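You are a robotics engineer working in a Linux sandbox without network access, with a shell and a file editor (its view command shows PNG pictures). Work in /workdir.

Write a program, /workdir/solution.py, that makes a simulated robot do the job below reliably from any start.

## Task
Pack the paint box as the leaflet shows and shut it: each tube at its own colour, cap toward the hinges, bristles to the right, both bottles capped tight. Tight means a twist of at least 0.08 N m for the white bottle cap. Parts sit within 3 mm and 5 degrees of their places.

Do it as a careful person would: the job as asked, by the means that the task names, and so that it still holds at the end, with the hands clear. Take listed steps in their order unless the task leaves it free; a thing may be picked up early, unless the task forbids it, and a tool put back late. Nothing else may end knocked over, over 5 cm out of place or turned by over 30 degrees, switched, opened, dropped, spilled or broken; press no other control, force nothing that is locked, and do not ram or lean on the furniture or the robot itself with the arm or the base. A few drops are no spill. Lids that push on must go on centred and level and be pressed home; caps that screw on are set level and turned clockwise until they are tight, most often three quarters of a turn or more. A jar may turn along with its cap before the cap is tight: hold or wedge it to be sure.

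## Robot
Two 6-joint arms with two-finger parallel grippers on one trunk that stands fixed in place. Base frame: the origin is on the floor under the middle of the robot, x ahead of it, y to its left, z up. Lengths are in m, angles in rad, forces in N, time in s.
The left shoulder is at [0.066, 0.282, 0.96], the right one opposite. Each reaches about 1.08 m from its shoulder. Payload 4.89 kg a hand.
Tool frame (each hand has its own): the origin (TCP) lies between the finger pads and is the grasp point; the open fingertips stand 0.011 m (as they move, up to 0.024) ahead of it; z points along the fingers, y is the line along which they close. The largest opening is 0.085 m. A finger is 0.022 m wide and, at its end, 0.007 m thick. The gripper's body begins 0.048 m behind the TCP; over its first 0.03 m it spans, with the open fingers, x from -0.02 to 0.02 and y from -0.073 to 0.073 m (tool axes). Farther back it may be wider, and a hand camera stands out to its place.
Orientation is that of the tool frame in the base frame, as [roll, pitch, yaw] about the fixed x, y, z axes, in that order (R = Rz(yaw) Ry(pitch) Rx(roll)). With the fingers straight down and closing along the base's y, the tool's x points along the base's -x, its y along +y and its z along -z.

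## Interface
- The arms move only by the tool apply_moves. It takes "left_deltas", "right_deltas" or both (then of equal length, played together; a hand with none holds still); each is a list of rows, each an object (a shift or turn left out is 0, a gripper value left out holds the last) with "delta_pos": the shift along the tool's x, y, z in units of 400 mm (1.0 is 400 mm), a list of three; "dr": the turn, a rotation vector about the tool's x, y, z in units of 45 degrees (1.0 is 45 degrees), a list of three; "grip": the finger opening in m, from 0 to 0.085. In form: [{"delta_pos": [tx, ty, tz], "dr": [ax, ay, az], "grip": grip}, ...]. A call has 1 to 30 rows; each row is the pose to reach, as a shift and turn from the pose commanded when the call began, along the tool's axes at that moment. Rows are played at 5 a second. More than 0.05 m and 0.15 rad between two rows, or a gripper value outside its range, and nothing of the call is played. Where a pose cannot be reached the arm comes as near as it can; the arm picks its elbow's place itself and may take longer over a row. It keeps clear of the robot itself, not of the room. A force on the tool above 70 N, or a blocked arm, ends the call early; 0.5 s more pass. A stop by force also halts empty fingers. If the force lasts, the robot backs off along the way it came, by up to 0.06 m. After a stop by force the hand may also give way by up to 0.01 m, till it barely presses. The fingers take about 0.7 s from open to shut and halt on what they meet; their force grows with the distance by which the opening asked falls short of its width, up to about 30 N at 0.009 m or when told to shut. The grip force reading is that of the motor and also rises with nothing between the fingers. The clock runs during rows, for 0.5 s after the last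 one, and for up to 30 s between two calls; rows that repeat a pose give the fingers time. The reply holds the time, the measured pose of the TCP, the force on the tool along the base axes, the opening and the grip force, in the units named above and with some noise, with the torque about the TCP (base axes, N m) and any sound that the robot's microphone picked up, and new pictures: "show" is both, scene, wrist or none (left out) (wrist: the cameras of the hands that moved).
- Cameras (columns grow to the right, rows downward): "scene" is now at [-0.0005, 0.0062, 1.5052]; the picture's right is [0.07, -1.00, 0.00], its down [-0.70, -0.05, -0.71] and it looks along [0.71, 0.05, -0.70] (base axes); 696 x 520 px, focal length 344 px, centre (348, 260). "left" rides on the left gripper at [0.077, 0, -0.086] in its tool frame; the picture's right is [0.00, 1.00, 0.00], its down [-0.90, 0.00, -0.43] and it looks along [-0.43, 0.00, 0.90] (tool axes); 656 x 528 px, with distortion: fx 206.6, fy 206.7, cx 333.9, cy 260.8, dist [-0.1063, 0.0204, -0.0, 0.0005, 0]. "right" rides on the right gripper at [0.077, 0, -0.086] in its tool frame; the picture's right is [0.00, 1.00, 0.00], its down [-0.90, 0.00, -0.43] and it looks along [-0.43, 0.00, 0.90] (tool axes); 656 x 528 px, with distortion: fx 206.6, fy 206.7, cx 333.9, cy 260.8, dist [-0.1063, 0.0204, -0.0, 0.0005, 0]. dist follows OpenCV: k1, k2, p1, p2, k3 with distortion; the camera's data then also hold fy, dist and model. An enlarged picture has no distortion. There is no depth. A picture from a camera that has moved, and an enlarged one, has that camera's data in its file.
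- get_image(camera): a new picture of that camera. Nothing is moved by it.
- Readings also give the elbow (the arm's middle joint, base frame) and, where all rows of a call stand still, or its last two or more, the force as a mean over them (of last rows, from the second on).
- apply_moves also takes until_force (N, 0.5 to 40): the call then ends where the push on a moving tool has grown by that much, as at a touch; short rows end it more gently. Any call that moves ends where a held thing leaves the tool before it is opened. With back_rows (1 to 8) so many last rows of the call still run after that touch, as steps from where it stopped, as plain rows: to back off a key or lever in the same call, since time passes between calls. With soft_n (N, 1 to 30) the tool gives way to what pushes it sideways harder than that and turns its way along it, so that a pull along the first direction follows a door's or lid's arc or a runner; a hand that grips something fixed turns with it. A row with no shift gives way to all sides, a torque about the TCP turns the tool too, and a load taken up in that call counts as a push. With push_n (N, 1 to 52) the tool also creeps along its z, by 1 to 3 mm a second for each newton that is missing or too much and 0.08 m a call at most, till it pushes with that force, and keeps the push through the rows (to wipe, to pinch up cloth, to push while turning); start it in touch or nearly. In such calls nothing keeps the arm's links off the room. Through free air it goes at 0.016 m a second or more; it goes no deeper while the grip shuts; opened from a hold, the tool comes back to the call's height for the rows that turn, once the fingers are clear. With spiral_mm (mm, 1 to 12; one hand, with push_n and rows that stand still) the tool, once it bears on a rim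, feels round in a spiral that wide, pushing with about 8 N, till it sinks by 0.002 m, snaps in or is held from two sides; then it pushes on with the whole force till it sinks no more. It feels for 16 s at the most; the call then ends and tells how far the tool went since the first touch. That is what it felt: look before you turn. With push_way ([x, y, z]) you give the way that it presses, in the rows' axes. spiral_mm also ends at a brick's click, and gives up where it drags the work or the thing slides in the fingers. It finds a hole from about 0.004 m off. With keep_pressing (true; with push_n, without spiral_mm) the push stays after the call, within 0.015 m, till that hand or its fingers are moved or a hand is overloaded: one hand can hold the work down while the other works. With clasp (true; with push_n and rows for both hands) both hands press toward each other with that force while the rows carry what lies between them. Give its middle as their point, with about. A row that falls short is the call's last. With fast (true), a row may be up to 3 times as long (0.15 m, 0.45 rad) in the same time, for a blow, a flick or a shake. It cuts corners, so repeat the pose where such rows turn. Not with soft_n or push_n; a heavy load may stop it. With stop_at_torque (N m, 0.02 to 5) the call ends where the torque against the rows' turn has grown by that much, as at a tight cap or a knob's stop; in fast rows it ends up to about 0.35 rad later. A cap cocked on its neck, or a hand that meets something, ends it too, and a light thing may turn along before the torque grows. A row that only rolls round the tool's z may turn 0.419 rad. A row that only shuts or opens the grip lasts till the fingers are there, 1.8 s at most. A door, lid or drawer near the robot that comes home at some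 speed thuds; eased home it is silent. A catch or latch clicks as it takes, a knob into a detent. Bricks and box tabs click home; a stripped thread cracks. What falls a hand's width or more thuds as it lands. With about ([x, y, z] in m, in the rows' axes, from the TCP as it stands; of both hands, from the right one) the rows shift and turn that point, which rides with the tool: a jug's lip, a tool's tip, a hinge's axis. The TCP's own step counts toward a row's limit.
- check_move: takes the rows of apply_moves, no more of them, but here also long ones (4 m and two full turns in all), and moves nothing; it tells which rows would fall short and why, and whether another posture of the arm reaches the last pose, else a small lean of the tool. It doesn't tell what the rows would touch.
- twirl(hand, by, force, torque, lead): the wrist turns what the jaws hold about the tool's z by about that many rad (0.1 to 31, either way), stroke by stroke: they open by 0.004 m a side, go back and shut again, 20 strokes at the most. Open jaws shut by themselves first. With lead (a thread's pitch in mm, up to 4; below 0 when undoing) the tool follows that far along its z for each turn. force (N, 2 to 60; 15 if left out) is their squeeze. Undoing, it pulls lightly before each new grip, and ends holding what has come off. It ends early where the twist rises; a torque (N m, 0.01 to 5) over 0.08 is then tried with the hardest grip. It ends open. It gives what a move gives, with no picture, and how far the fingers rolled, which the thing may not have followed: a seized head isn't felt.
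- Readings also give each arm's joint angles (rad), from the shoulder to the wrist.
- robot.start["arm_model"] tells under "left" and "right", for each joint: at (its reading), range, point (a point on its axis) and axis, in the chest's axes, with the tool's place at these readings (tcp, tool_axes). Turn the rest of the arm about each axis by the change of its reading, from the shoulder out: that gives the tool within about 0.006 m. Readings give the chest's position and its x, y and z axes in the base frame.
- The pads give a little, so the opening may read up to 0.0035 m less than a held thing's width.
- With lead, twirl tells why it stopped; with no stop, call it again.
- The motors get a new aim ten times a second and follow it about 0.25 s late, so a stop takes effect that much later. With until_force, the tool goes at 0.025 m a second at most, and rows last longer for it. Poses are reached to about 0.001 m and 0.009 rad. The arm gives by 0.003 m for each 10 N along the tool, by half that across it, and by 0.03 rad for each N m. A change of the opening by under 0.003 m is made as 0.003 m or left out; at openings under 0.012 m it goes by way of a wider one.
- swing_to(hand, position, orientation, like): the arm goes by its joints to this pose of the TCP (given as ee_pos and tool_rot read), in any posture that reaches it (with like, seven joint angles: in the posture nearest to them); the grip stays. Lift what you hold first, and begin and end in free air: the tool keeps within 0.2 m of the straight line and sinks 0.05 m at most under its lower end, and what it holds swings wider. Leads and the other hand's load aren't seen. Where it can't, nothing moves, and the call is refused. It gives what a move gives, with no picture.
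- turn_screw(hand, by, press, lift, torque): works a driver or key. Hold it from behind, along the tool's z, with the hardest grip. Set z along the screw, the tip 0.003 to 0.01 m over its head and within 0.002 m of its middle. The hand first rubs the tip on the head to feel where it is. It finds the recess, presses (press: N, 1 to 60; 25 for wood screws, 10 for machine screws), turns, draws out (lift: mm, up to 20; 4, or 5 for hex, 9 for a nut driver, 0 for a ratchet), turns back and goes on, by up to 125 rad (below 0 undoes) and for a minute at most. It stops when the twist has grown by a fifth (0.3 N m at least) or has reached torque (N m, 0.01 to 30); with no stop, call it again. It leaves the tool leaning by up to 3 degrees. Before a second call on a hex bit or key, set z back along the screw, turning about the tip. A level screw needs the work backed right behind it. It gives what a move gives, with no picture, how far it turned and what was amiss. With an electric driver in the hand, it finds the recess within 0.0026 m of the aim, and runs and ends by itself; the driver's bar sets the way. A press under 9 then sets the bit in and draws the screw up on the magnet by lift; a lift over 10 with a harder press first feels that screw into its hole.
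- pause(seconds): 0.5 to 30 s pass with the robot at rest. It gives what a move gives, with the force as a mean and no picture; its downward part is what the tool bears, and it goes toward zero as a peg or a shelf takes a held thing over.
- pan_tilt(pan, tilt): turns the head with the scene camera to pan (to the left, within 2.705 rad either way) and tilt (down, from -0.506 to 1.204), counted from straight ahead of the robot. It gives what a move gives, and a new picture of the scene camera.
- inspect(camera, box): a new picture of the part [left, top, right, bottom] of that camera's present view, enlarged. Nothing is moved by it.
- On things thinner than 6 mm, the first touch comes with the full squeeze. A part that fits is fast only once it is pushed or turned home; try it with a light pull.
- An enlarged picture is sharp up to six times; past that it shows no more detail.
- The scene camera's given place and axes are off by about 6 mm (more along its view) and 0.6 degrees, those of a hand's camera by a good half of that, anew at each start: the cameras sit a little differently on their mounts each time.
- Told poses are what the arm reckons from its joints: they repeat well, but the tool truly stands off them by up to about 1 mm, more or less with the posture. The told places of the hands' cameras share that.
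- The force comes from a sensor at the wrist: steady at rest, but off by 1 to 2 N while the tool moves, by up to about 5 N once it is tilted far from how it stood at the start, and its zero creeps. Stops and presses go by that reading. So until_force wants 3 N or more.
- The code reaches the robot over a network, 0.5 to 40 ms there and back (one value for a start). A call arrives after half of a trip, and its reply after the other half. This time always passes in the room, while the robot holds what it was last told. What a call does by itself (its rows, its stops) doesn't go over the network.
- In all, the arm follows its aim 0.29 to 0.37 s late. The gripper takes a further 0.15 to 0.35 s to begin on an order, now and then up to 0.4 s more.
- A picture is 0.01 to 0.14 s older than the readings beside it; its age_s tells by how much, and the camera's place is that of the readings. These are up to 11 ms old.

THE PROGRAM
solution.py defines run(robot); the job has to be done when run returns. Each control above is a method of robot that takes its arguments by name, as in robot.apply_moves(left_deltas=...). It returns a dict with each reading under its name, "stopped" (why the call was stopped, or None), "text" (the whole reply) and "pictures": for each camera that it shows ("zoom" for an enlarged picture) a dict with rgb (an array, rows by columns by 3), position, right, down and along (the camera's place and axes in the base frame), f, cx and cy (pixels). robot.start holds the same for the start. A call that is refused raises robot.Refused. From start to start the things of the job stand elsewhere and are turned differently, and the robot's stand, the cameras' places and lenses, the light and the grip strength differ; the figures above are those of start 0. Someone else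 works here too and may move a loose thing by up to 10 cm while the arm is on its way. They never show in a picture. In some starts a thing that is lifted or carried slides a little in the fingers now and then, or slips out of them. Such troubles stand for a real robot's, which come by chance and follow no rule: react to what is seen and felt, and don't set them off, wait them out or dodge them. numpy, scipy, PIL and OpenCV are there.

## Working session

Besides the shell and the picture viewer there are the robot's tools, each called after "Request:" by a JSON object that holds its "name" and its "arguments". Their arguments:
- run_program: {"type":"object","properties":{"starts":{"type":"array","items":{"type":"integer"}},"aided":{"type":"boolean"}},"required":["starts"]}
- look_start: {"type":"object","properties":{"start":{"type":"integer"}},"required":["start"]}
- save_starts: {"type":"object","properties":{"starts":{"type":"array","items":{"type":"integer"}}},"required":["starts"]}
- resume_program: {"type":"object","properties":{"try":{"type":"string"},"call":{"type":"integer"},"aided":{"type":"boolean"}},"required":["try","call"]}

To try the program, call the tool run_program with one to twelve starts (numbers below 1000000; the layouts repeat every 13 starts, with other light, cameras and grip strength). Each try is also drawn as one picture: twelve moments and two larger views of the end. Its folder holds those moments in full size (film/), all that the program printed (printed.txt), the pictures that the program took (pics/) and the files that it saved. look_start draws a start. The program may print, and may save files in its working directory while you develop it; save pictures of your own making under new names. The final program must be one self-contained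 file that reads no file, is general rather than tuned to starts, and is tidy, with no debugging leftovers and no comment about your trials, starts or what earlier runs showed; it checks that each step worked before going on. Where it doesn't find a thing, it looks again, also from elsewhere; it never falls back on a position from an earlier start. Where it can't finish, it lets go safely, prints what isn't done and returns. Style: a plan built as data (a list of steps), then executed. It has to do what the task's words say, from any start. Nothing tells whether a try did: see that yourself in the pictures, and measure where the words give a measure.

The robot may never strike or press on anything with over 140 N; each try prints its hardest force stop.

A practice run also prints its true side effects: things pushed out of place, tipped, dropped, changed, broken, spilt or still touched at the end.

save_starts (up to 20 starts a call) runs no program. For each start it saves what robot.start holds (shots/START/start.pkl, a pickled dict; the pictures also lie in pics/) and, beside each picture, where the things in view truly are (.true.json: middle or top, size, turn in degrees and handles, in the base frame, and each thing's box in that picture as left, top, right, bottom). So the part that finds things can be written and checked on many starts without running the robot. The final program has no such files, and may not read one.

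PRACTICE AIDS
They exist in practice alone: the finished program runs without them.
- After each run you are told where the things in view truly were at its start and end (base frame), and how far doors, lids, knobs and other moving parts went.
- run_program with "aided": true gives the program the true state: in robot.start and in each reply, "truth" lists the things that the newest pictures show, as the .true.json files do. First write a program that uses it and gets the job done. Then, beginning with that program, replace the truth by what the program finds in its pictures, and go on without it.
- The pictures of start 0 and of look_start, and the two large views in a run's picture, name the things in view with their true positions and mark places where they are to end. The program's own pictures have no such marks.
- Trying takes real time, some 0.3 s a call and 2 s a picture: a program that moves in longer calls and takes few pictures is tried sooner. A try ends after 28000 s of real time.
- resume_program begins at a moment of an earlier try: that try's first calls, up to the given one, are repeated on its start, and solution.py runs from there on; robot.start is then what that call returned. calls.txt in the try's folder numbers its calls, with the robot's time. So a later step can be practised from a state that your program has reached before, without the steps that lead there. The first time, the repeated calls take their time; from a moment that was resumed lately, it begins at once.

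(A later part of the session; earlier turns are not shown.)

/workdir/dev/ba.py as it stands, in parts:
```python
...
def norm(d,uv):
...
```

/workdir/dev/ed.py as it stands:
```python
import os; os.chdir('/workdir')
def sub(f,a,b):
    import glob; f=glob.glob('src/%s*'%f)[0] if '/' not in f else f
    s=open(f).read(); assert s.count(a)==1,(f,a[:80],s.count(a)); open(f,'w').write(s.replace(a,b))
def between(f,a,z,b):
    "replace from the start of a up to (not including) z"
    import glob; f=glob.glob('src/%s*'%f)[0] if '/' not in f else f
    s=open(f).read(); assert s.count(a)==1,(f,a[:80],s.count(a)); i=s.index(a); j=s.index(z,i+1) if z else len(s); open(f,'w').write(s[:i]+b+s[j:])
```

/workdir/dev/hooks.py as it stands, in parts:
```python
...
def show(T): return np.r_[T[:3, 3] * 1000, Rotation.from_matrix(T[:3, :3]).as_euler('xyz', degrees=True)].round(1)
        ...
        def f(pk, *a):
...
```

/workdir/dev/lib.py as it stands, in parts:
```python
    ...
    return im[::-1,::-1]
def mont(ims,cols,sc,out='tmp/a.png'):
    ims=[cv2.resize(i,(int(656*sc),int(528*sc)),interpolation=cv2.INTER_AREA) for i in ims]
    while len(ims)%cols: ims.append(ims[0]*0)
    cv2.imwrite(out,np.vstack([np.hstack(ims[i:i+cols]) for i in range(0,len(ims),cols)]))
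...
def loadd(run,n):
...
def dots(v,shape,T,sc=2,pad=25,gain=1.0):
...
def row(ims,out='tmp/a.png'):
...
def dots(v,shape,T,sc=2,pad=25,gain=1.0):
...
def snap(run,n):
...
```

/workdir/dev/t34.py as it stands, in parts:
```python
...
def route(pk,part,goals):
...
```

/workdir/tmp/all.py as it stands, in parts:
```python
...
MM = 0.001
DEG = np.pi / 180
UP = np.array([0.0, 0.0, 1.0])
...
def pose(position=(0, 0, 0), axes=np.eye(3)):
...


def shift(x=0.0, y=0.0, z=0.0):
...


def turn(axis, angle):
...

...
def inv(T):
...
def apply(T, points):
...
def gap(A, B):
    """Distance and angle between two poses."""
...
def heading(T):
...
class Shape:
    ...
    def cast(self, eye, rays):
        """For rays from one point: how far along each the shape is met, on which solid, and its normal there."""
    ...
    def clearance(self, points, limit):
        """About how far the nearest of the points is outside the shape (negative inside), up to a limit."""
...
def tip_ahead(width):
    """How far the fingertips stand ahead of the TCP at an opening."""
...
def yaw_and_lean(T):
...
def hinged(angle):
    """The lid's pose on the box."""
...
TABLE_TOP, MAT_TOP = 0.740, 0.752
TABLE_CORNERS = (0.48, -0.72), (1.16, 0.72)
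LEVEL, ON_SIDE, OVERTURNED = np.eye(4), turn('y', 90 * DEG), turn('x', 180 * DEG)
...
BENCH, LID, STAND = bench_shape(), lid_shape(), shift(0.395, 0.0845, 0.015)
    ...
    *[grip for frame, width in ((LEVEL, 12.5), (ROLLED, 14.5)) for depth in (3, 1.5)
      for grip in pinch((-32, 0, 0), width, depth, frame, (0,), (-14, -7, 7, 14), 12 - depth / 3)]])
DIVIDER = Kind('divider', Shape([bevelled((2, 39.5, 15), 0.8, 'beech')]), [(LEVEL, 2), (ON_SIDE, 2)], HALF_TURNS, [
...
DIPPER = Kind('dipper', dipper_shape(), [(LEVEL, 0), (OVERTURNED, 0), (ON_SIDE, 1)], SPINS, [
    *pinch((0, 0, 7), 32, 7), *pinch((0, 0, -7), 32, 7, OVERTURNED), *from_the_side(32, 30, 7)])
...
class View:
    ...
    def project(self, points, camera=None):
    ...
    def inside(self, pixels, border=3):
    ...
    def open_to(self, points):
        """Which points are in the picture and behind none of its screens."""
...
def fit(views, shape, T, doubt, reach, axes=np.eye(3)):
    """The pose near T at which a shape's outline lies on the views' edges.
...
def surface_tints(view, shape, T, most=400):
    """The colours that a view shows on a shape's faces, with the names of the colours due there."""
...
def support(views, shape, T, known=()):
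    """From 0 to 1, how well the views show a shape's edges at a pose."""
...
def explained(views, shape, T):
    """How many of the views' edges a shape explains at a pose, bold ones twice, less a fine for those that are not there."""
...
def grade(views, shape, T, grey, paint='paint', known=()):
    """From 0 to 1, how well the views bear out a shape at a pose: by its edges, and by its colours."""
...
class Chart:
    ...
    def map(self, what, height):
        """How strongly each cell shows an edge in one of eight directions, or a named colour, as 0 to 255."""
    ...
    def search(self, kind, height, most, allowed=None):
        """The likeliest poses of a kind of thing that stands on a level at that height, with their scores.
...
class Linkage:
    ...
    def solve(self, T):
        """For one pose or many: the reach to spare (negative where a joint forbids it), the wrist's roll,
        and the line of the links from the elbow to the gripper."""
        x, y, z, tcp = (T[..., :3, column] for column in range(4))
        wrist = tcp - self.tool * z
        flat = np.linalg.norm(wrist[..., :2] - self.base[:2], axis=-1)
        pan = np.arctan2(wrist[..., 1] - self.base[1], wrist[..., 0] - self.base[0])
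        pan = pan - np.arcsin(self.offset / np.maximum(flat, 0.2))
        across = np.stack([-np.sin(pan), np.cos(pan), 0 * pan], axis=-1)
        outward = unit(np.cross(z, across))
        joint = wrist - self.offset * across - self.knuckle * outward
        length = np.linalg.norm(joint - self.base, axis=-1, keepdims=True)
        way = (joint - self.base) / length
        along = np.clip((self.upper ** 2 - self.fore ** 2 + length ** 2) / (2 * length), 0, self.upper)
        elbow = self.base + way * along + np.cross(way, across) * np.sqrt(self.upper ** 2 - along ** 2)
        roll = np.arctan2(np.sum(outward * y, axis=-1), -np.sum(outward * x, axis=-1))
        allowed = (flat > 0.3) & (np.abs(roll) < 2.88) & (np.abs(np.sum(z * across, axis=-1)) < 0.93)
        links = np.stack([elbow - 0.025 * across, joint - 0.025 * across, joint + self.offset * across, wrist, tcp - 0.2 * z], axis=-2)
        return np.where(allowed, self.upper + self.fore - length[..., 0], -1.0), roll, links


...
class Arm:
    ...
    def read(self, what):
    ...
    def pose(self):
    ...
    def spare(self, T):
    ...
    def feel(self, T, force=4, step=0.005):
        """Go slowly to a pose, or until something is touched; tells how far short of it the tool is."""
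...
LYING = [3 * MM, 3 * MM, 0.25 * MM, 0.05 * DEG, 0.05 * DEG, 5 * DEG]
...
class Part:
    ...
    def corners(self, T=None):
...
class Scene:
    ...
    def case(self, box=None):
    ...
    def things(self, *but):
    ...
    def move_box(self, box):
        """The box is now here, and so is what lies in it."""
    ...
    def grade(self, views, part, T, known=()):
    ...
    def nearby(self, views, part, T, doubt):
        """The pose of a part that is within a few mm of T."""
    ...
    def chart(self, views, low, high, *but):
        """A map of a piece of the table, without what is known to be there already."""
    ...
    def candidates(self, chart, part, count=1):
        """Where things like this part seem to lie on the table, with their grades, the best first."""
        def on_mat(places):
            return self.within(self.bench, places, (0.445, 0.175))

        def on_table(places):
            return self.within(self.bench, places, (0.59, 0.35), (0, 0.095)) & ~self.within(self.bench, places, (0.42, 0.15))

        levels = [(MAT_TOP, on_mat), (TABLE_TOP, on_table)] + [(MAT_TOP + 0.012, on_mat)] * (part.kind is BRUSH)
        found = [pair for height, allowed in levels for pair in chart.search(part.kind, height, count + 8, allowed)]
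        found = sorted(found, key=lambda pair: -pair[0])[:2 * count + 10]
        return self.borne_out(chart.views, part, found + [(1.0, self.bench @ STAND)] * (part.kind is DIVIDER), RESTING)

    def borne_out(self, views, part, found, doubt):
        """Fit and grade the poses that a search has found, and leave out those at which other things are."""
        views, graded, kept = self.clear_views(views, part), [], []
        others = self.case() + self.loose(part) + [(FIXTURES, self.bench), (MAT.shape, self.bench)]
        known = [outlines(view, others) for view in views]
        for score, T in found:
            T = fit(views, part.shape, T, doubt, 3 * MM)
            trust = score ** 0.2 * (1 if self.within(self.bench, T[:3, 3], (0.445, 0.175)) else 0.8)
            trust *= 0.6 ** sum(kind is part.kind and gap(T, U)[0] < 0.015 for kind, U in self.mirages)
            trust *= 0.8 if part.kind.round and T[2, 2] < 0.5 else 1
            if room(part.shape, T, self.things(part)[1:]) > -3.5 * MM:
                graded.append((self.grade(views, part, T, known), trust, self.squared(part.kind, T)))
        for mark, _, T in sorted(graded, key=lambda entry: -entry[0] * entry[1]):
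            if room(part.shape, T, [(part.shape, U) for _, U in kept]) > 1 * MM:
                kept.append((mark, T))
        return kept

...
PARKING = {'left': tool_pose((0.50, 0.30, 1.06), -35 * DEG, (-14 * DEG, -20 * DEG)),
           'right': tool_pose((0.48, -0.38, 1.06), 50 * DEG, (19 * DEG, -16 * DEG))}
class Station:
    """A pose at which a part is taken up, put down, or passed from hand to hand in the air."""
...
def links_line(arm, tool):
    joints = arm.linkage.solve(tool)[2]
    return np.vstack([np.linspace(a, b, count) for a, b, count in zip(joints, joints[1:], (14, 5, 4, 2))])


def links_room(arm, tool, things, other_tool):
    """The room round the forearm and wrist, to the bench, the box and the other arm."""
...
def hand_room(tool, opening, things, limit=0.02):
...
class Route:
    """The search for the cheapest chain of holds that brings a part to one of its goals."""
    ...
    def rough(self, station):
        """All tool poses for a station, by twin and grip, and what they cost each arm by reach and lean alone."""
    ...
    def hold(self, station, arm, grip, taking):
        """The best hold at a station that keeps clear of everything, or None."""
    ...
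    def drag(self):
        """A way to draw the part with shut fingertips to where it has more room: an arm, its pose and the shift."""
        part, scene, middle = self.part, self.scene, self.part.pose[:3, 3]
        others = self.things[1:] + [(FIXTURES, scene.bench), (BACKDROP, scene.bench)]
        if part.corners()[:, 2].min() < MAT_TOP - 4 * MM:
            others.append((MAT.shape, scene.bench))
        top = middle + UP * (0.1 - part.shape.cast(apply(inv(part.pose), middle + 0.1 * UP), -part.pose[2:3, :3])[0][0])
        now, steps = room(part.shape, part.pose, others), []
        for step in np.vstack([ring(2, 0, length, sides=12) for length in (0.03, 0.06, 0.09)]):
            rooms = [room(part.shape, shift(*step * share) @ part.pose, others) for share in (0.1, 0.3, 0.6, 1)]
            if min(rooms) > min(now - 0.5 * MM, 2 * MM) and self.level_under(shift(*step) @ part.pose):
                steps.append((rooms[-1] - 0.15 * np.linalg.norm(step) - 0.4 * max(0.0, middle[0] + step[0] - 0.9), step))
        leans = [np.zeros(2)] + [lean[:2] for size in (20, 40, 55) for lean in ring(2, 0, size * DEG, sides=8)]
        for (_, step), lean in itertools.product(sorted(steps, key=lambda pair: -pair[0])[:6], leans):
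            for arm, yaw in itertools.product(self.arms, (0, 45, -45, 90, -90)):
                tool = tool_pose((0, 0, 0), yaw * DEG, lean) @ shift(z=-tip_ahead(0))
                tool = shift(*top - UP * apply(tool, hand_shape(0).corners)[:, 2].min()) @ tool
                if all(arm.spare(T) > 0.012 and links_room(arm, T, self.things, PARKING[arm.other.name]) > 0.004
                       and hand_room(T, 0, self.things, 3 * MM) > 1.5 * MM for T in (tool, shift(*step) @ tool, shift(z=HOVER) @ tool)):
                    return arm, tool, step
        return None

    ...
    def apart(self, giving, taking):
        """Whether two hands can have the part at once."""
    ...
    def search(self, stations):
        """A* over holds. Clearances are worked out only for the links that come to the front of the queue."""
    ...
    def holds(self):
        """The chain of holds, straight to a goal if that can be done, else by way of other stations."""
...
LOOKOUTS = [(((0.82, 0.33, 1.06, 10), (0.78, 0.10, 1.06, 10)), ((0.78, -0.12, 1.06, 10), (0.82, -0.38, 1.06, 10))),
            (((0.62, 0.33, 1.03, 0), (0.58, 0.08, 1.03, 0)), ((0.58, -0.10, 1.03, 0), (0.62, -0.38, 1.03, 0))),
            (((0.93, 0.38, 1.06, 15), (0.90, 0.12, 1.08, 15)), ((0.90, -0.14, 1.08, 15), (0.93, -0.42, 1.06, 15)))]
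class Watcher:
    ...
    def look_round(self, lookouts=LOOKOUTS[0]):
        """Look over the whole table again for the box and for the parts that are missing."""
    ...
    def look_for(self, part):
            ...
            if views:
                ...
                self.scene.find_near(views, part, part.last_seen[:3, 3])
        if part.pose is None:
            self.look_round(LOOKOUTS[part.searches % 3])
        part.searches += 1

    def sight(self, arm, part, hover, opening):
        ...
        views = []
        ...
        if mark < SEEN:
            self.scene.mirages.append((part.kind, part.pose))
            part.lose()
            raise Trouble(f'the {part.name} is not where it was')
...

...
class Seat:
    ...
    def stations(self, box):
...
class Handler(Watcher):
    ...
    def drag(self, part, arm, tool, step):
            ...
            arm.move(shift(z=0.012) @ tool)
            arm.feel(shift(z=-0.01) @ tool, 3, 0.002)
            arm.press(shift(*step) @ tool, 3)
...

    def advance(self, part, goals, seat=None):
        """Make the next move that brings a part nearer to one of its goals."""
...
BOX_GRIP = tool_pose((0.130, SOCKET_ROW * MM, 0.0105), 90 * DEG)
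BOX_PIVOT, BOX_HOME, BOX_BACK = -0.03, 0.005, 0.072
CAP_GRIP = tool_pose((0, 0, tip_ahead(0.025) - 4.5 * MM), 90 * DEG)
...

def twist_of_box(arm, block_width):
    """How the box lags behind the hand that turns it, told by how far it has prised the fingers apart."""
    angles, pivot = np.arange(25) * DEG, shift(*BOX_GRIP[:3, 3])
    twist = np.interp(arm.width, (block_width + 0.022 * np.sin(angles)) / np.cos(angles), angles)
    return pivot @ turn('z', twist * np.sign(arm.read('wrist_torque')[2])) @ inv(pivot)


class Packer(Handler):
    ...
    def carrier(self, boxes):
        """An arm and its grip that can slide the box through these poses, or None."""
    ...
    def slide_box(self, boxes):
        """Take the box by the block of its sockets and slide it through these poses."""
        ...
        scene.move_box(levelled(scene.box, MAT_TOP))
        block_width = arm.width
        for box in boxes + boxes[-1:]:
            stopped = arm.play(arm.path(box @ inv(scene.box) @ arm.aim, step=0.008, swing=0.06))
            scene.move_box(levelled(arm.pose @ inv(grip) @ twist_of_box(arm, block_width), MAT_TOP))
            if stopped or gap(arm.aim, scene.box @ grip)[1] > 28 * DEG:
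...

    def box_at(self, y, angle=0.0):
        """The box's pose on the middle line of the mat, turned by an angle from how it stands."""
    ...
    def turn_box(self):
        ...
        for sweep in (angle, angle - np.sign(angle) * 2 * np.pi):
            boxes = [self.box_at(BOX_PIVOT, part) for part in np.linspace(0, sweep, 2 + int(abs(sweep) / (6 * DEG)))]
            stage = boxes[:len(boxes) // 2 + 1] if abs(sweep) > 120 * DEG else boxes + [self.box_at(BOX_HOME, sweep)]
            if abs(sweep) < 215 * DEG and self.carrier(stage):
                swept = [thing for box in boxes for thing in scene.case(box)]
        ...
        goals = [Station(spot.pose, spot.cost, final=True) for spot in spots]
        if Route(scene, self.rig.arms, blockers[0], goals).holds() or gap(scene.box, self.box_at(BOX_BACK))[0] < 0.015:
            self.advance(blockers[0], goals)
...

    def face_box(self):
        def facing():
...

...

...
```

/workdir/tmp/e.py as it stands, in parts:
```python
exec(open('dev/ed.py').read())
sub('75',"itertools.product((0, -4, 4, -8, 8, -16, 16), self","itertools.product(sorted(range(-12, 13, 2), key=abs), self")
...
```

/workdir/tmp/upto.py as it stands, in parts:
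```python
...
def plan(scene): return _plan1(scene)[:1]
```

```bash
cd /workdir; sed -i "s/extra = \[l for l in r\['text'\].split('\\\\n') if l and not l.startswith(('left', 'right', 'time', 'chest', 'head'))\]/extra = [l for l in r['text'].split('\\\\n') if l and not l.startswith(('left', 'right', 'time', 'chest', 'head', 'hardest press', 'stops so far'))]/" dev/hooks.py; grep -c "hardest press" dev/hooks.py; grep -v "hardest press[^|]*| stops so far: .$" runs/021_start24/log.txt | sed -n '22,60p' | cut -c1-170 | head -30; grep -l "leant" runs/*/log.txt; for s in 25 21; do grep " play \|slid" runs/021_start$s/log.txt | tail -7; done; ls runs/021_start24/film; cat > tmp/t.py <<'E'
exec(open('dev/lib.py').read())
pk=snap('021_start24',1); S=pk.scene; a=pk.rig.left
print(pk.rig.state['arm_model']['left'])
v,S=loadd('runs/021_start24',11); T=shift(z=-0.045+0.0234)@v.tool
print(show(T)); L=a.linkage.solve(T)[2]; print(L*1000, a.linkage.offset,a.linkage.knuckle,a.linkage.tool)
line=links_line(a,T); print([round(1000*LID.clearance(apply(inv(S.box@hinged(S.lid)),p[None]),.2)) for p in line]); print(apply(S.box@hinged(S.lid),[(160*MM,-206*MM,34*MM),(160*MM,-206*MM,0),(20*MM,-220*MM,14*MM)])*1000)
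E
python tmp/t.py
```

```text
1
  103/42 route keeper bar 1s r(0.68,-0.00) y89 l-0/-7 o12 c11.9 | r(0.61,-0.30) y89 l-0/-7 o6 c11.6
  114/47   settled v16 keeper bar [55, 64, 57] [-0.1 -0.3  0.7  0.4 -0.2  0.4]
  114/47     err [ 0.2  0.2 -0. ]
  122/52   feel 0.2 [0.6 0.4 0.2] [0.6 0.  0.5]
  124/53   jaws 3.5 -> 12.1 20.8 [0.2 0.4 2.9]
  125/54 route keeper bar 0s r(0.61,-0.30) y89 l-0/-7 o6 c0.3
  125/54 route keeper bar 0s r(0.61,-0.30) y89 l-0/-7 o6 c0.3
  133/56    > apply_moves hardest press of base, trunk or arm so far: 80 N | stops so far: 1 | stopped in row 25 (right hand): touch
  133/56   feel 2.1 [ 0.8 -0.   2.1] [ 0.6 -0.1  0.6]
  135/57   jaws 18.1 -> 18.0 0.0 [0.7 0.1 0.1]
  140/60   jaws 85.0 -> 85.1 0.1 [0.9 0.5 0.1]
  145/62   box v17 True [-0.3  0.   0.4  0.   0.   0.2]
  151/66    > apply_moves the left forearm leant on something, up to 81 N | hardest press of base, trunk or arm so far: 81 N | stops so far: 2 | stopped in row 9 (left ha
  151/66   feel 24.2 [ 3.9 -0.2 24.2] [-0.6  0.  -0.3]
  151/66 TROUBLE the fingers met something on their way to the box [64, 57] [57, 69]
  155/70   box v18 True [-0.1  0.5 -0.2 -0.  -0.  -0.1]
  160/73    > apply_moves the left forearm leant on something, up to 80 N | hardest press of base, trunk or arm so far: 81 N | stops so far: 3 | stopped in row 9 (left ha
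  160/73   feel 25.2 [ 3.7 -0.1 25.2] [-0.4 -0.2  0.4]
  160/73 TROUBLE the fingers met something on their way to the box [64, 57] [69, 68]
  162/75 TROUBLE no clear way for the left arm [64, 57] [69, 68]
  164/76 TROUBLE no clear way for the left arm [64, 57] [69, 68]
  166/77 TROUBLE no clear way for the left arm [64, 57] [69, 68]
  167/78 TROUBLE no clear way for the left arm [64, 57] [69, 68]
  169/79 TROUBLE no clear way for the left arm [64, 57] [69, 68]
  170/80 TROUBLE no clear way for the left arm [64, 57] [69, 68]
  172/81 TROUBLE no clear way for the left arm [64, 57] [69, 68]
  174/82 TROUBLE no clear way for the left arm [64, 57] [69, 68]
  175/83 TROUBLE no clear way for the left arm [64, 57] [69, 68]
  177/84 TROUBLE no clear way for the left arm [64, 57] [69, 68]
  179/85 TROUBLE no clear way for the left arm [64, 57] [69, 68]
runs/018_start1/log.txt
runs/021_start24/log.txt
  184/87   play 0.0703 [ 1.1 -2.8 -0.8] [-0.2 -0.2 -1.1] [  1.4 -28.3 -18.7]
  185/88   play 0.0708 [ 1.1 -3.   0.2] [-0.2 -0.1 -1. ] [  1.3 -28.6 -12.5]
  186/89   play 0.0712 [ 3.9 -2.6 -0.5] [ 0.5  0.5 -1.2] [ -0.  -29.   -6.5]
  188/90   play 0.0668 [-0.2 -2.9  0.3] [ 0.3  0.3 -0.7] [  1.  -29.2  -0.5]
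  190/91   play 0.0631 [-4.9 -2.6 -0.6] [0.1 0.1 0.1] [ -5.6 -12.    6.8]
  191/92   play 0.0643 [ 0.3 -0.9  1. ] [-0.1 -0.1 -1.4] [-10.1 -43.3  20. ]
  216/109   slid [ -4.6 -25.9   0.    0.    0.    9.5]
  212/104   play 0.0676 [ 1.7 -2.6 -0.2] [ 0.1 -0.  -1. ] [  0.5 -29.4 -12.4]
  213/105   play 0.068 [ 2.3 -1.7  0. ] [ 0.   0.  -0.9] [  0.5 -29.4  -6.3]
  215/106   play 0.065 [ 0.2 -3.5 -0.2] [ 0.6  0.2 -0.7] [  0.5 -27.8  -0.6]
  216/107   play 0.0623 [-3.8 -2.9 -0.5] [-0.2 -0.2  0.2] [-3.6 -9.1  5.6]
  218/108   play 0.0627 [ 2.9 -1.8  0.2] [ 0.2  0.2 -1.2] [ -8.6 -31.9  15.4]
  242/125   slid [ -3.4 -20.6   0.    0.    0.    7.9]
  663/399 == step 11 slide the divider in
00_0s.png
01_11s.png
02_29s.png
03_73s.png
04_84s.png
05_96s.png
06_110s.png
07_123s.png
08_145s.png
09_162s.png
10_182s.png
11_198s.png
{'at': [-0.11222, -0.03595, 0.0, 1.92283, 1.8881, 1.57097, -0.11222], 'range': [[-2.96706, 2.96706], [-1.65806, 1.95477], [0.0, 0.0], [0.03491, 2.86234], [-1.15192, 4.76475], [-2.96706, 2.96706], [-3.05433, 3.05433]], 'point': [[0.06, 0.42, 0.0], [0.0754, 0.2829, 0.0], [0.0754, 0.2829, 0.0], [0.0456, 0.4113, 0.4247], [0.4159, 0.453, 0.3029], [0.4301, 0.3268, 0.3029], [0.5296, 0.3381, 0.203]], 'axis': [[0.0, 0.0, -1.0], [-0.1119, 0.9937, 0.0], [0.0, 0.0, 0.0], [-0.1119, 0.9937, 0.0], [0.1119, -0.9937, 0.0], [0.9937, 0.1119, 0.0012], [-0.0012, -0.0004, 1.0]], 'slides': [False, False, False, False, False, False, False], 'tcp': [0.5297, 0.3381, 0.0609], 'tool_axes': [[-1.0, 0.0001, -0.0012], [0.0001, 1.0, 0.0004], [0.0012, 0.0004, -1.0]]}
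[928.4  150.5  804.6  179.98   5.67 177.27]
[[ 445.02  334.19 1120.47]
 [ 823.13  274.65 1035.72]
 [ 806.18  167.02 1035.72]
 [ 904.49  151.54 1045.54]
 [ 908.65  151.36 1003.62]] -0.13395859629574397 0.10000464241117686 0.24212402328055452
[200, 200, 200, 187, 158, 129, 111, 108, 104, 101, 98, 95, 92, 89, 89, 63, 60, 57, 54, 54, 87, 120, 153, 153, 154]
[[ 722.93  190.74  992.58]
 [ 756.77  189.12  995.48]
 [ 734.94   50.01 1008.28]]
```

View /workdir/runs/021_start24/film.png

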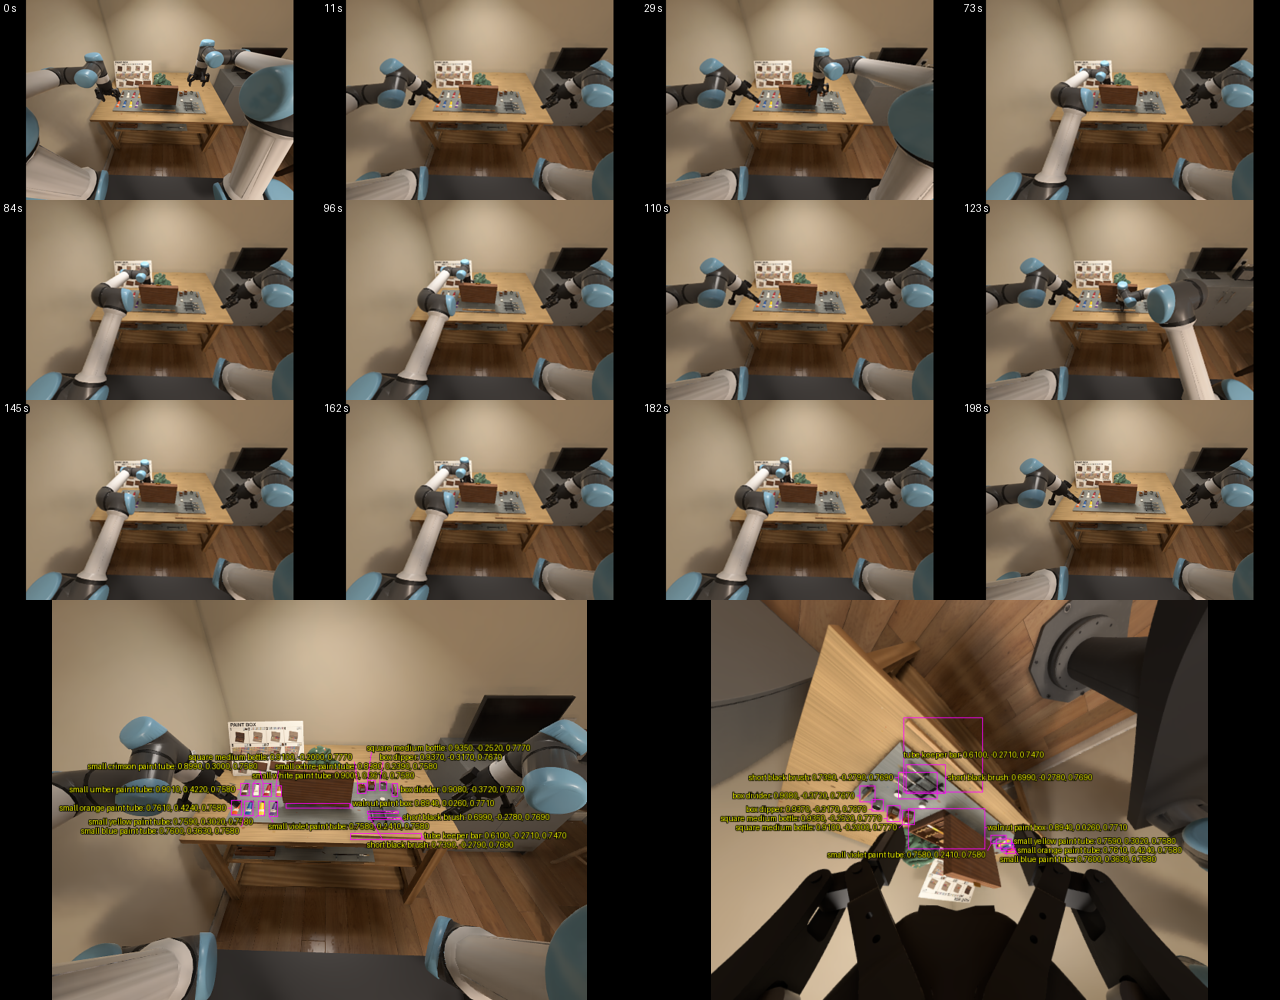

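```bash
cd /workdir; python - <<'E'
exec(open('dev/ed.py').read())
sub('40','''        links = np.stack([elbow - 0.025 * across, joint - 0.025 * across, joint + self.offset * across, wrist, tcp - 0.2 * z], axis=-2)
''','''        housing = joint + self.offset * across
        links = np.stack([elbow - 0.025 * across, joint - 0.025 * across, housing, housing - 0.02 * outward, wrist, tcp - 0.2 * z], axis=-2)
''')
sub('60','(14, 5, 4, 2))])','(14, 5, 2, 5, 2))])')
sub('25','(-14, -7, 7, 14), 12 - depth / 3)','(-20, -14, -7, 7, 14, 20), 12 - depth / 3)')
sub('75','BOX_PIVOT, BOX_HOME, BOX_BACK = -0.03, 0.005, 0.072','BOX_PIVOT, BOX_HOME, BOX_BACKS = -0.03, 0.015, (0.072, 0.06, 0.05)')
sub('75','''def twist_of_box(arm, block_width):
    """How the box lags behind the hand that turns it, told by how far it has prised the fingers apart."""''','''def lag_of_box(arm, block_width, way):
    """How the box lags behind the hand that turns it one way, told by how far it has prised the fingers apart."""''')
sub('75',"turn('z', twist * np.sign(arm.read('wrist_torque')[2]))","turn('z', -way * twist)")
sub('75','''        block_width = arm.width
''','''        block_width, way = arm.width, np.sign(heading(inv(boxes[0]) @ boxes[:2][-1]))
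''')
sub('75','twist_of_box(arm, block_width), MAT_TOP','lag_of_box(arm, block_width, way), MAT_TOP')
between('75','''            boxes = [self.box_at(BOX_PIVOT''','''            if abs(sweep) < 215''','''            boxes = [self.box_at(np.interp(abs(sweep - part), (15 * DEG, 50 * DEG), (BOX_HOME, BOX_PIVOT)), part)
                     for part in np.linspace(0, sweep, 2 + int(abs(sweep) / (6 * DEG)))]
            stage = boxes[:len(boxes) // 2 + 1] if abs(sweep) > 120 * DEG else boxes
''')
between('75','''        if Route(scene, self.rig.arms, blockers[0], goals).holds() or''','    def face_box','''        backs = [self.box_at(y) for y in BOX_BACKS if y > (inv(scene.bench) @ scene.box)[1, 3] + 0.012 and self.carrier([self.box_at(y)])]
        if backs and not Route(scene, self.rig.arms, blockers[0], goals).holds():
            self.slide_box(backs[:1])
        else:
            self.advance(blockers[0], goals)

''')
E
cat > tmp/t.py <<'E'
__name__='x'; exec(open('dev/t34.py').read())
for r in ('021_start24','021_start21','021_start25'):
  pk=snap(r,1); S=pk.scene
  def slide(boxes):
      c=pk.carrier(boxes); print(' slide',c[0].name,yaw_and_lean(S.box@c[1])[1].round(2)/DEG,show(inv(S.bench)@boxes[-1])[[0,1,5]],'room',min(links_room(c[0],b@c[1],[(BENCH,S.bench)]+S.case(b),PARKING[c[0].other.name]) for b in [S.box]+boxes).round(3)); S.move_box(boxes[-1])
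  def adv(part,goals):
      h=route(pk,part,goals); part.pose=h[-1].part_pose
  pk.slide_box=slide; pk.advance=adv; pk.recover=lambda t:1/0; print(r); pk.face_box()
  for step in plan(S)[2:10]: route(pk,step[2],step[3].stations(S.box)); step[2].pose=S.box@step[3].pose
E
python tmp/t.py 2>&1 | cut -c1-150; sed -n '/== step 12/,$p' runs/021_start16/log.txt | cut -c1-170 | head -40
```

```text
021_start24
keeper bar 1s 
Traceback (most recent call last):
  File "/workdir/tmp/t.py", line 8, in <module>
    pk.slide_box=slide; pk.advance=adv; pk.recover=lambda t:1/0; print(r); pk.face_box()
                                                                           ~~~~~~~~~~~^^
  File "/workdir/tmp/all.py", line 1903, in face_box
    self.persist(facing, self.turn_box, 24, 'the box does not face the robot')
    ~~~~~~~~~~~~^^^^^^^^^^^^^^^^^^^^^^^^^^^^^^^^^^^^^^^^^^^^^^^^^^^^^^^^^^^^^^
  File "/workdir/tmp/all.py", line 1789, in persist
    attempt()
    ~~~~~~~^^
  File "/workdir/tmp/all.py", line 1897, in turn_box
    self.advance(blockers[0], goals)
    ~~~~~~~~~~~~^^^^^^^^^^^^^^^^^^^^
  File "/workdir/tmp/t.py", line 7, in adv
    h=route(pk,part,goals); part.pose=h[-1].part_pose
                                      ~^^^^
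TypeError: 'NoneType' object is not subscriptable
  354/253 == step 12 stand the dipper in its socket
  354/253 route dipper 8s l(0.69,-0.04) y2 l0/-1 o12 c0.3 | l(0.59,-0.05) y2 l-0/-0 o6 c0.3 | r(0.62,-0.05) y2 l-1/40 o12 c1.1 | r(0.76,-0.04) y92 l50/2 o6 c1.9
  368/255   jaws 85.0 -> 85.1 0.0 [0.4 0.4 0.9]
  372/259   settled v78 dipper [4, 9, 3] [-0.   5.1  8.6  0.2  1.4 -0. ]
  372/259 TROUBLE the dipper is not where it was [9, 3] [9, 3]
  380/262   jaws 85.0 -> 85.1 0.0 [0.5 0.4 1.8]
  389/268   box v81 True [-0.4 -0.4  0.1  0.   0.  -0. ]
  389/268   find_near v81 dipper [20, 21, 21, 24] False 
  417/278   box v85 True [ 0.3 -0.2  1.8 -0.  -0.   0. ]
  417/278   found v85 ('dipper', [673.0, -331.0, 768.0])
  417/278 route dipper 0s r(0.65,-0.33) y3 l2/-48 o12 c1.5 | r(0.76,-0.03) y-58 l34/21 o6 c1.2
  428/282   settled v87 dipper [26, 27, 26] [   0.7   -0.9    4.  -178.     0.1    3. ]
  428/282 TROUBLE the dipper is not where it was [27, 26] [31, 31]
  436/285   jaws 85.0 -> 85.1 0.1 [0.  0.2 0.5]
  448/294   box v91 True [ 0.8 -0.3  0.2  0.  -0.  -0.3]
  448/294   found v91 ('dipper', [665.0, -274.0, 757.0])
  448/294 route dipper 2s 
  448/294   drag None
  448/294 TROUBLE there is no way to move the dipper [21, 19] [23, 19]
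  474/305   box v95 True [-0.1  0.9 -0.6 -0.   0.  -0. ]
  474/305   found v95 ('dipper', [897.0, -382.0, 769.0])
  474/305 route dipper 1s r(0.90,-0.40) y-88 l32/1 o12 c1.7 | r(0.59,-0.23) y2 l2/-60 o6 c2.4 | l(0.60,-0.23) y2 l0/-0 o12 c0.0 | l(0.76,-0.03) y-59 l0/-0 o6 c0.1
  488/309   settled v97 dipper [23, 24, 25] [10.1  3.2 -2.7  0.9 -2.5  0. ]
  488/309 TROUBLE the dipper is not where it was [24, 25] [48, 48]
  499/316   box v100 True [-0.1 -2.5 -0.4 -0.  -0.  -0. ]
  499/316   find_near v100 dipper [15, 16, 17, 18] False 
  524/326   box v104 True [-0.4  2.2 -0.1 -0.  -0.   0.3]
  524/326   found v104 ('dipper', [701.0, -324.0, 769.0])
  524/326 route dipper 2s 
  524/326   drag None
  524/326 TROUBLE there is no way to move the dipper [7, 24] [7, 24]
  549/337   box v108 True [ 0.1 -0.5  1.1  0.   0.  -0.2]
  549/337   found v108 ('dipper', [667.0, -272.0, 753.0])
  549/337 route dipper 3s 
  549/337   drag None
  549/337 TROUBLE there is no way to move the dipper [17, 24] [25, 24]
  577/348   box v112 True [-0.1  0.9 -0.1 -0.   0.   0.2]
  577/348   found v112 ('dipper', [734.0, -168.0, 768.0])
  577/348 route dipper 6s r(0.73,-0.17) y-91 l-2/0 o12 c0.6 | r(0.60,-0.11) y2 l0/0 o6 c0.3 | r(0.57,-0.11) y2 l1/-40 o12 c1.1 | r(0.77,-0.03) y-58 l43/26 o6 c1.8
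  594/352   settled v114 dipper [5, 5, 5] [ -0.6  -1.5   5.4 179.6  -0.    3. ]
```

```bash
cd /workdir; python - <<'E'
exec(open('dev/lib.py').read())
r='runs/021_start16'; P=np.array([0.612,-0.262,0.756]); ims=[]
for n in list(range(1,7))+list(range(79,116)):
    v,S=loadd(r,n); p=v.project(P)
    if v.inside(p,12) and v.open_to(P[None])[0]:
        h=int(0.04*v.f/gap(v.camera,pose(P))[0]); im=cv2.getRectSubPix(v.rgb[...,::-1].copy(),(2*h,2*h),tuple(map(float,p))); im=cv2.resize(im,(300,300),interpolation=cv2.INTER_CUBIC)[::-1,::-1].copy(); cv2.putText(im,'v%d %dpx'%(n,2*h),(3,20),0,0.6,(0,255,255),2); ims.append(im)
print(len(ims)); ims=ims[:10]
while len(ims)%5: ims.append(ims[0]*0)
cv2.imwrite('tmp/a.png',np.vstack([np.hstack(ims[i:i+5]) for i in range(0,len(ims),5)]))
E
```

```text
13
```

View /workdir/tmp/a.png

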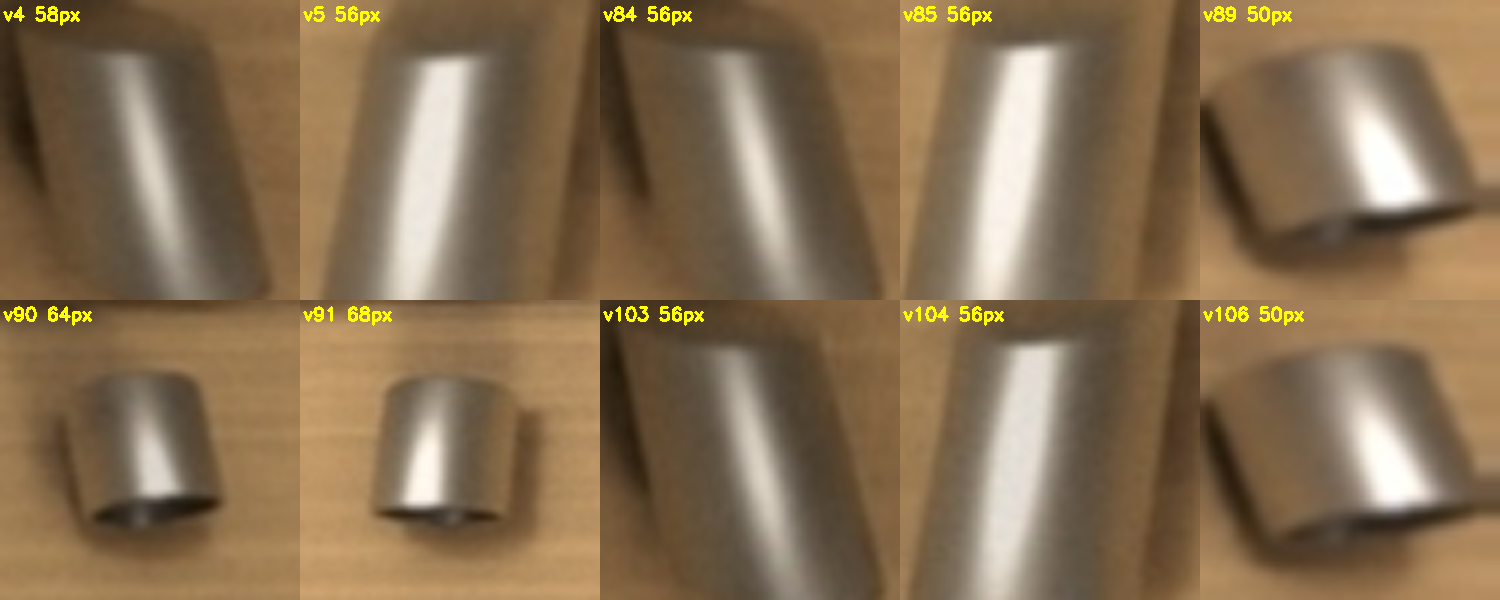

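```bash
cd /workdir; cat > tmp/t.py <<'E'
exec(open('dev/lib.py').read())
r='runs/021_start16'; P=np.array([0.612,-0.262,0.756]); ims=[]
for ns in ((1,2,4,5),(88,89,90,91),(105,106,107,108)):
    V=[loadd(r,n)[0] for n in ns]; S=loadd(r,88)[1]; S.dipper.pose=None
    if ns[0]==1:
        for v in V: v.camera=v.tool@loadd(r,88 if v.d['arm']=='left' else 91)[0].d['mount']
    ch=S.chart(V,*TABLE_CORNERS); f=ch.search(DIPPER,TABLE_TOP,400)
    near=[(i,round(float(s),2),show(T).round()) for i,(s,T) in enumerate(f) if np.linalg.norm(T[:3,3]-P)<.012][:2]; print(ns,'top',[round(float(s),2) for s,_ in f[:5]],near)
    for yaw in (0,180):
        T=pose(P)@turn('z',yaw*DEG)@ON_SIDE; T=S.nearby(V,S.dipper,T,LYING); print('  ',yaw,show(T),'sup %.2f grade %.2f expl %.1f'%(support(V,DIPPER.shape,T),S.grade(V,S.dipper,T),explained(V,DIPPER.shape,T)))
    print('  cand',[(round(m,2),show(T)[:3].round()) for m,T in S.candidates(ch,S.dipper)[:4]])
    for v in V[2:]: ims.append(cv2.resize(dots(v,DIPPER.shape,T,6,40),(300,300)))
    seen,names=surface_tints(V[-1],DIPPER.shape,T); print('  tints',np.percentile(seen-S.grey,[10,30,50,70,90],axis=0).round(2).tolist())
row(ims[:4])
E
python tmp/t.py
```

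```text
(1, 2, 4, 5) top [0.41, 0.33, 0.29, 0.29, 0.26] [(6, 0.25, array([ 612., -268.,  756.,  180.,   90.,    0.])), (16, 0.23, array([ 612., -252.,  756.,    8.,   90.,    0.]))]
   0 [ 611.57 -260.77  755.61 -103.55   90.   -102.49] sup 0.52 grade 0.47 expl 120.6
   180 [ 612.48 -260.75  755.57  152.19   90.    -26.58] sup 0.61 grade 0.61 expl 145.2
  cand [(np.float64(0.38), array([834., 404., 767.])), (np.float64(0.33), array([833., 346., 771.])), (np.float64(0.26), array([690., -71., 769.])), (np.float64(0.23), array([697., 412., 762.]))]
  tints [[-0.43, -0.01, -0.02], [-0.33, 0.04, 0.04], [-0.27, 0.08, 0.09], [0.03, 0.13, 0.17], [0.44, 0.19, 0.29]]
(88, 89, 90, 91) top [0.3, 0.3, 0.29, 0.27, 0.25] [(7, 0.24, array([ 616., -262.,  756.,   94.,   90.,    0.])), (21, 0.18, array([ 612., -264.,  755.,  180.,    0.,    0.]))]
   0 [ 611.24 -260.89  755.62  -70.37   90.    -70.02] sup 0.59 grade 0.59 expl 194.7
   180 [ 611.77 -260.87  755.66   13.14   90.   -166.9 ] sup 0.60 grade 0.60 expl 315.4
  cand [(np.float64(0.4), array([ 662., -331.,  766.])), (np.float64(0.35), array([ 666., -284.,  756.])), (np.float64(0.37), array([ 614., -264.,  754.])), (np.float64(0.19), array([ 868., -380.,  767.]))]
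  tints [[-0.43, 0.01, -0.01], [-0.33, 0.05, 0.06], [-0.25, 0.1, 0.13], [-0.1, 0.14, 0.2], [0.37, 0.18, 0.29]]
(105, 106, 107, 108) top [0.3, 0.3, 0.27, 0.25, 0.24] [(4, 0.24, array([ 616., -264.,  756.,   86.,   90.,    0.])), (15, 0.18, array([ 612., -264.,  755.,  180.,    0.,    0.]))]
   0 [ 611.63 -261.19  755.84   -5.93   90.     -5.38] sup 0.63 grade 0.63 expl 222.1
   180 [ 612.   -261.19  755.87   22.38   90.   -157.22] sup 0.66 grade 0.66 expl 382.8
  cand [(np.float64(0.41), array([ 667., -273.,  753.])), (np.float64(0.36), array([ 664., -323.,  765.])), (np.float64(0.4), array([ 616., -264.,  754.])), (np.float64(0.27), array([ 662., -378.,  770.]))]
  tints [[-0.55, 0.0, -0.01], [-0.45, 0.06, 0.06], [-0.37, 0.1, 0.13], [-0.2, 0.15, 0.21], [0.27, 0.2, 0.29]]<sys>:0: UserWarning: Gimbal lock detected. Setting third angle to zero since it is not possible to uniquely determine all angles.
```

View /workdir/tmp/a.png

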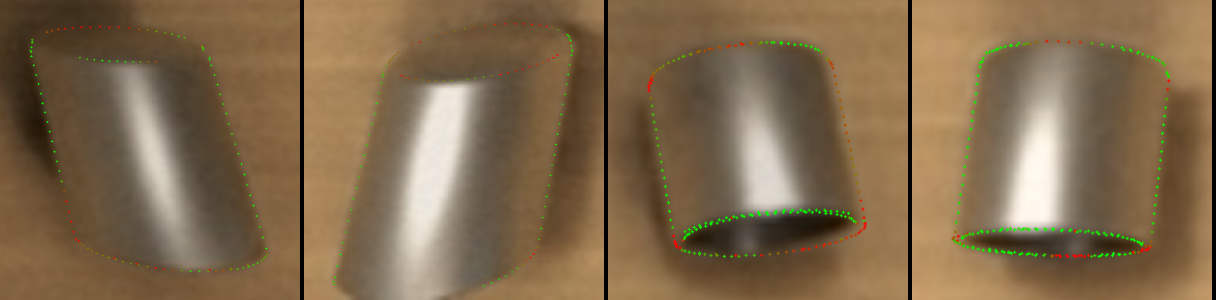

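```bash
cd /workdir; python - <<'E'
exec(open('dev/ed.py').read())
sub('55','''        for score, T in found:
            T = fit(views, part.shape, T, doubt, 3 * MM)
''','''        for score, T in found:
            T = self.best_way_round(views, part, T) if part.kind.round else T
            T = fit(views, part.shape, T, doubt, 3 * MM)
''')
sub('55','''    def borne_out(self''','''    def best_way_round(self, views, part, T):
        """A round thing on its side looks much the same after a quarter turn; this tells which way it lies."""
        ways = [pose(T[:3, 3], turn('z', quarters * np.pi / 2)[:3, :3] @ T[:3, :3]) for quarters in range(4 if abs(T[2, 2]) < 0.5 else 1)]
        return max((self.nearby(views, part, way, LYING) for way in ways), key=lambda U: support(views, part.shape, U))

    def borne_out(self''')
sub('55','[:2 * count + 10]','[:2 * count + 14]')
sub('55','chart.search(part.kind, height, count + 8, allowed)','chart.search(part.kind, height, count + 10, allowed)')
sub('70','''            self.scene.mirages.append((part.kind, part.pose))
''','')
sub('70','''        if part.pose is None:
            self.look_round(LOOKOUTS''','''        if part.pose is None:
            self.scene.mirages += [(part.kind, part.last_seen)] * (part.last_seen is not None)
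            self.look_round(LOOKOUTS''')
sub('60','''        top = middle + UP * (0.1 - part.shape.cast(apply(inv(part.pose), middle + 0.1 * UP), -part.pose[2:3, :3])[0][0])
''','''        top = np.r_[middle[:2], part.corners()[:, 2].max()]
''')
sub('72','arm.feel(shift(z=-0.01) @ tool, 3, 0.002)','arm.feel(shift(z=-0.015) @ tool, 3, 0.002)')
E
sed -i '/for yaw in (0,180)/,+1d; /ims.append/d; /seen,names/d; /^row/d' tmp/t.py; sed -i "s/print('  cand'/t0=time.time(); print('  cand'/; s/\[:4\]\])$/[:3]],time.time()-t0)/" tmp/t.py; python tmp/t.py 2>&1 | grep cand
cat > tmp/t2.py <<'E'
__name__='x'; exec(open('dev/t34.py').read())
pk=snap('021_start24',1); S=pk.scene; b=S.bar; print(show(inv(S.bench)@S.box),show(inv(S.bench)@b.pose),S.lid/DEG)
R=Route(S,pk.rig.arms,b); st=Station(b.pose); tools,c=R.rough(st)
for a,t,g in np.argwhere(np.isfinite(c)):
      T=tools[t,g]; y,l=yaw_and_lean(T)
      if R.grips[g].cost>9 and -.5<l[1]<-.2 and t<2: print(a,t,g,'c%.1f y%.0f'%(c[a,t,g],y/DEG),(l/DEG).round(),'links %.0f'%(1000*links_room(R.arms[a],T,R.things,PARKING[R.arms[a].other.name])),['%.1f'%(1000*hand_room(T,R.grips[g].width+.004,[th])) for th in R.things[:3]],R.hold(st,a,g,True) is not None)
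arm=pk.rig.left
for y in (None,.05,.06):
  box=S.box if y is None else pk.box_at(y)
  for lean in (-4,-2,0,2):
    grip = BOX_GRIP @ turn('y', lean * DEG) @ shift(z=-tip_ahead(0.06)); print(y,lean,'spare %.1f room %.1f'%(1000*arm.spare(box@grip),1000*links_room(arm,box@grip,[(BENCH,S.bench)]+S.case(box),PARKING['right'])),end='; ')
  print()
E
python tmp/t2.py
```

```text
  cand [(np.float64(0.63), array([ 612., -261.,  755.])), (np.float64(0.44), array([832., 407., 768.])), (np.float64(0.35), array([668., 418., 768.]))] 12.820688962936401
  cand [(np.float64(0.62), array([ 612., -261.,  755.])), (np.float64(0.47), array([ 667., -330.,  755.])), (np.float64(0.34), array([ 666., -284.,  757.]))] 14.822588920593262
  cand [(np.float64(0.68), array([ 612., -261.,  756.])), (np.float64(0.4), array([ 666., -269.,  755.])), (np.float64(0.37), array([ 674., -355.,  755.]))] 15.032132387161255
[  0.65  41.95   0.27   0.01   0.02 178.29] [   0.1  -143.      6.32   -0.39    0.2   179.74] 94.89595399010192
0 0 172 c11.8 y89 [ -1. -14.] links 30 ['-0.2', '20.0', '-1.6'] False
0 0 173 c12.1 y89 [ -1. -20.] links 30 ['-1.6', '20.0', '8.6'] False
0 0 178 c12.3 y89 [ -1. -14.] links 30 ['0.3', '20.0', '-1.5'] False
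0 0 179 c12.6 y89 [ -1. -20.] links 30 ['-1.1', '20.0', '8.8'] False
1 0 172 c11.8 y89 [ -1. -14.] links 30 ['-0.2', '20.0', '-1.6'] False
1 0 173 c12.1 y89 [ -1. -20.] links 30 ['-1.6', '20.0', '8.6'] False
1 0 178 c12.3 y89 [ -1. -14.] links 30 ['0.3', '20.0', '-1.5'] False
1 0 179 c12.6 y89 [ -1. -20.] links 30 ['-1.1', '20.0', '8.8'] False
None -4 spare -1000.0 room 28.2; None -2 spare -1000.0 room 18.6; None 0 spare -1000.0 room 9.1; None 2 spare -1000.0 room -0.3; 
0.05 -4 spare -1000.0 room 28.2; 0.05 -2 spare -1000.0 room 18.6; 0.05 0 spare -1000.0 room 9.1; 0.05 2 spare -1000.0 room -0.3; 
0.06 -4 spare -1000.0 room 23.9; 0.06 -2 spare -1000.0 room 18.5; 0.06 0 spare -1000.0 room 9.0; 0.06 2 spare -1000.0 room -0.3; 
```

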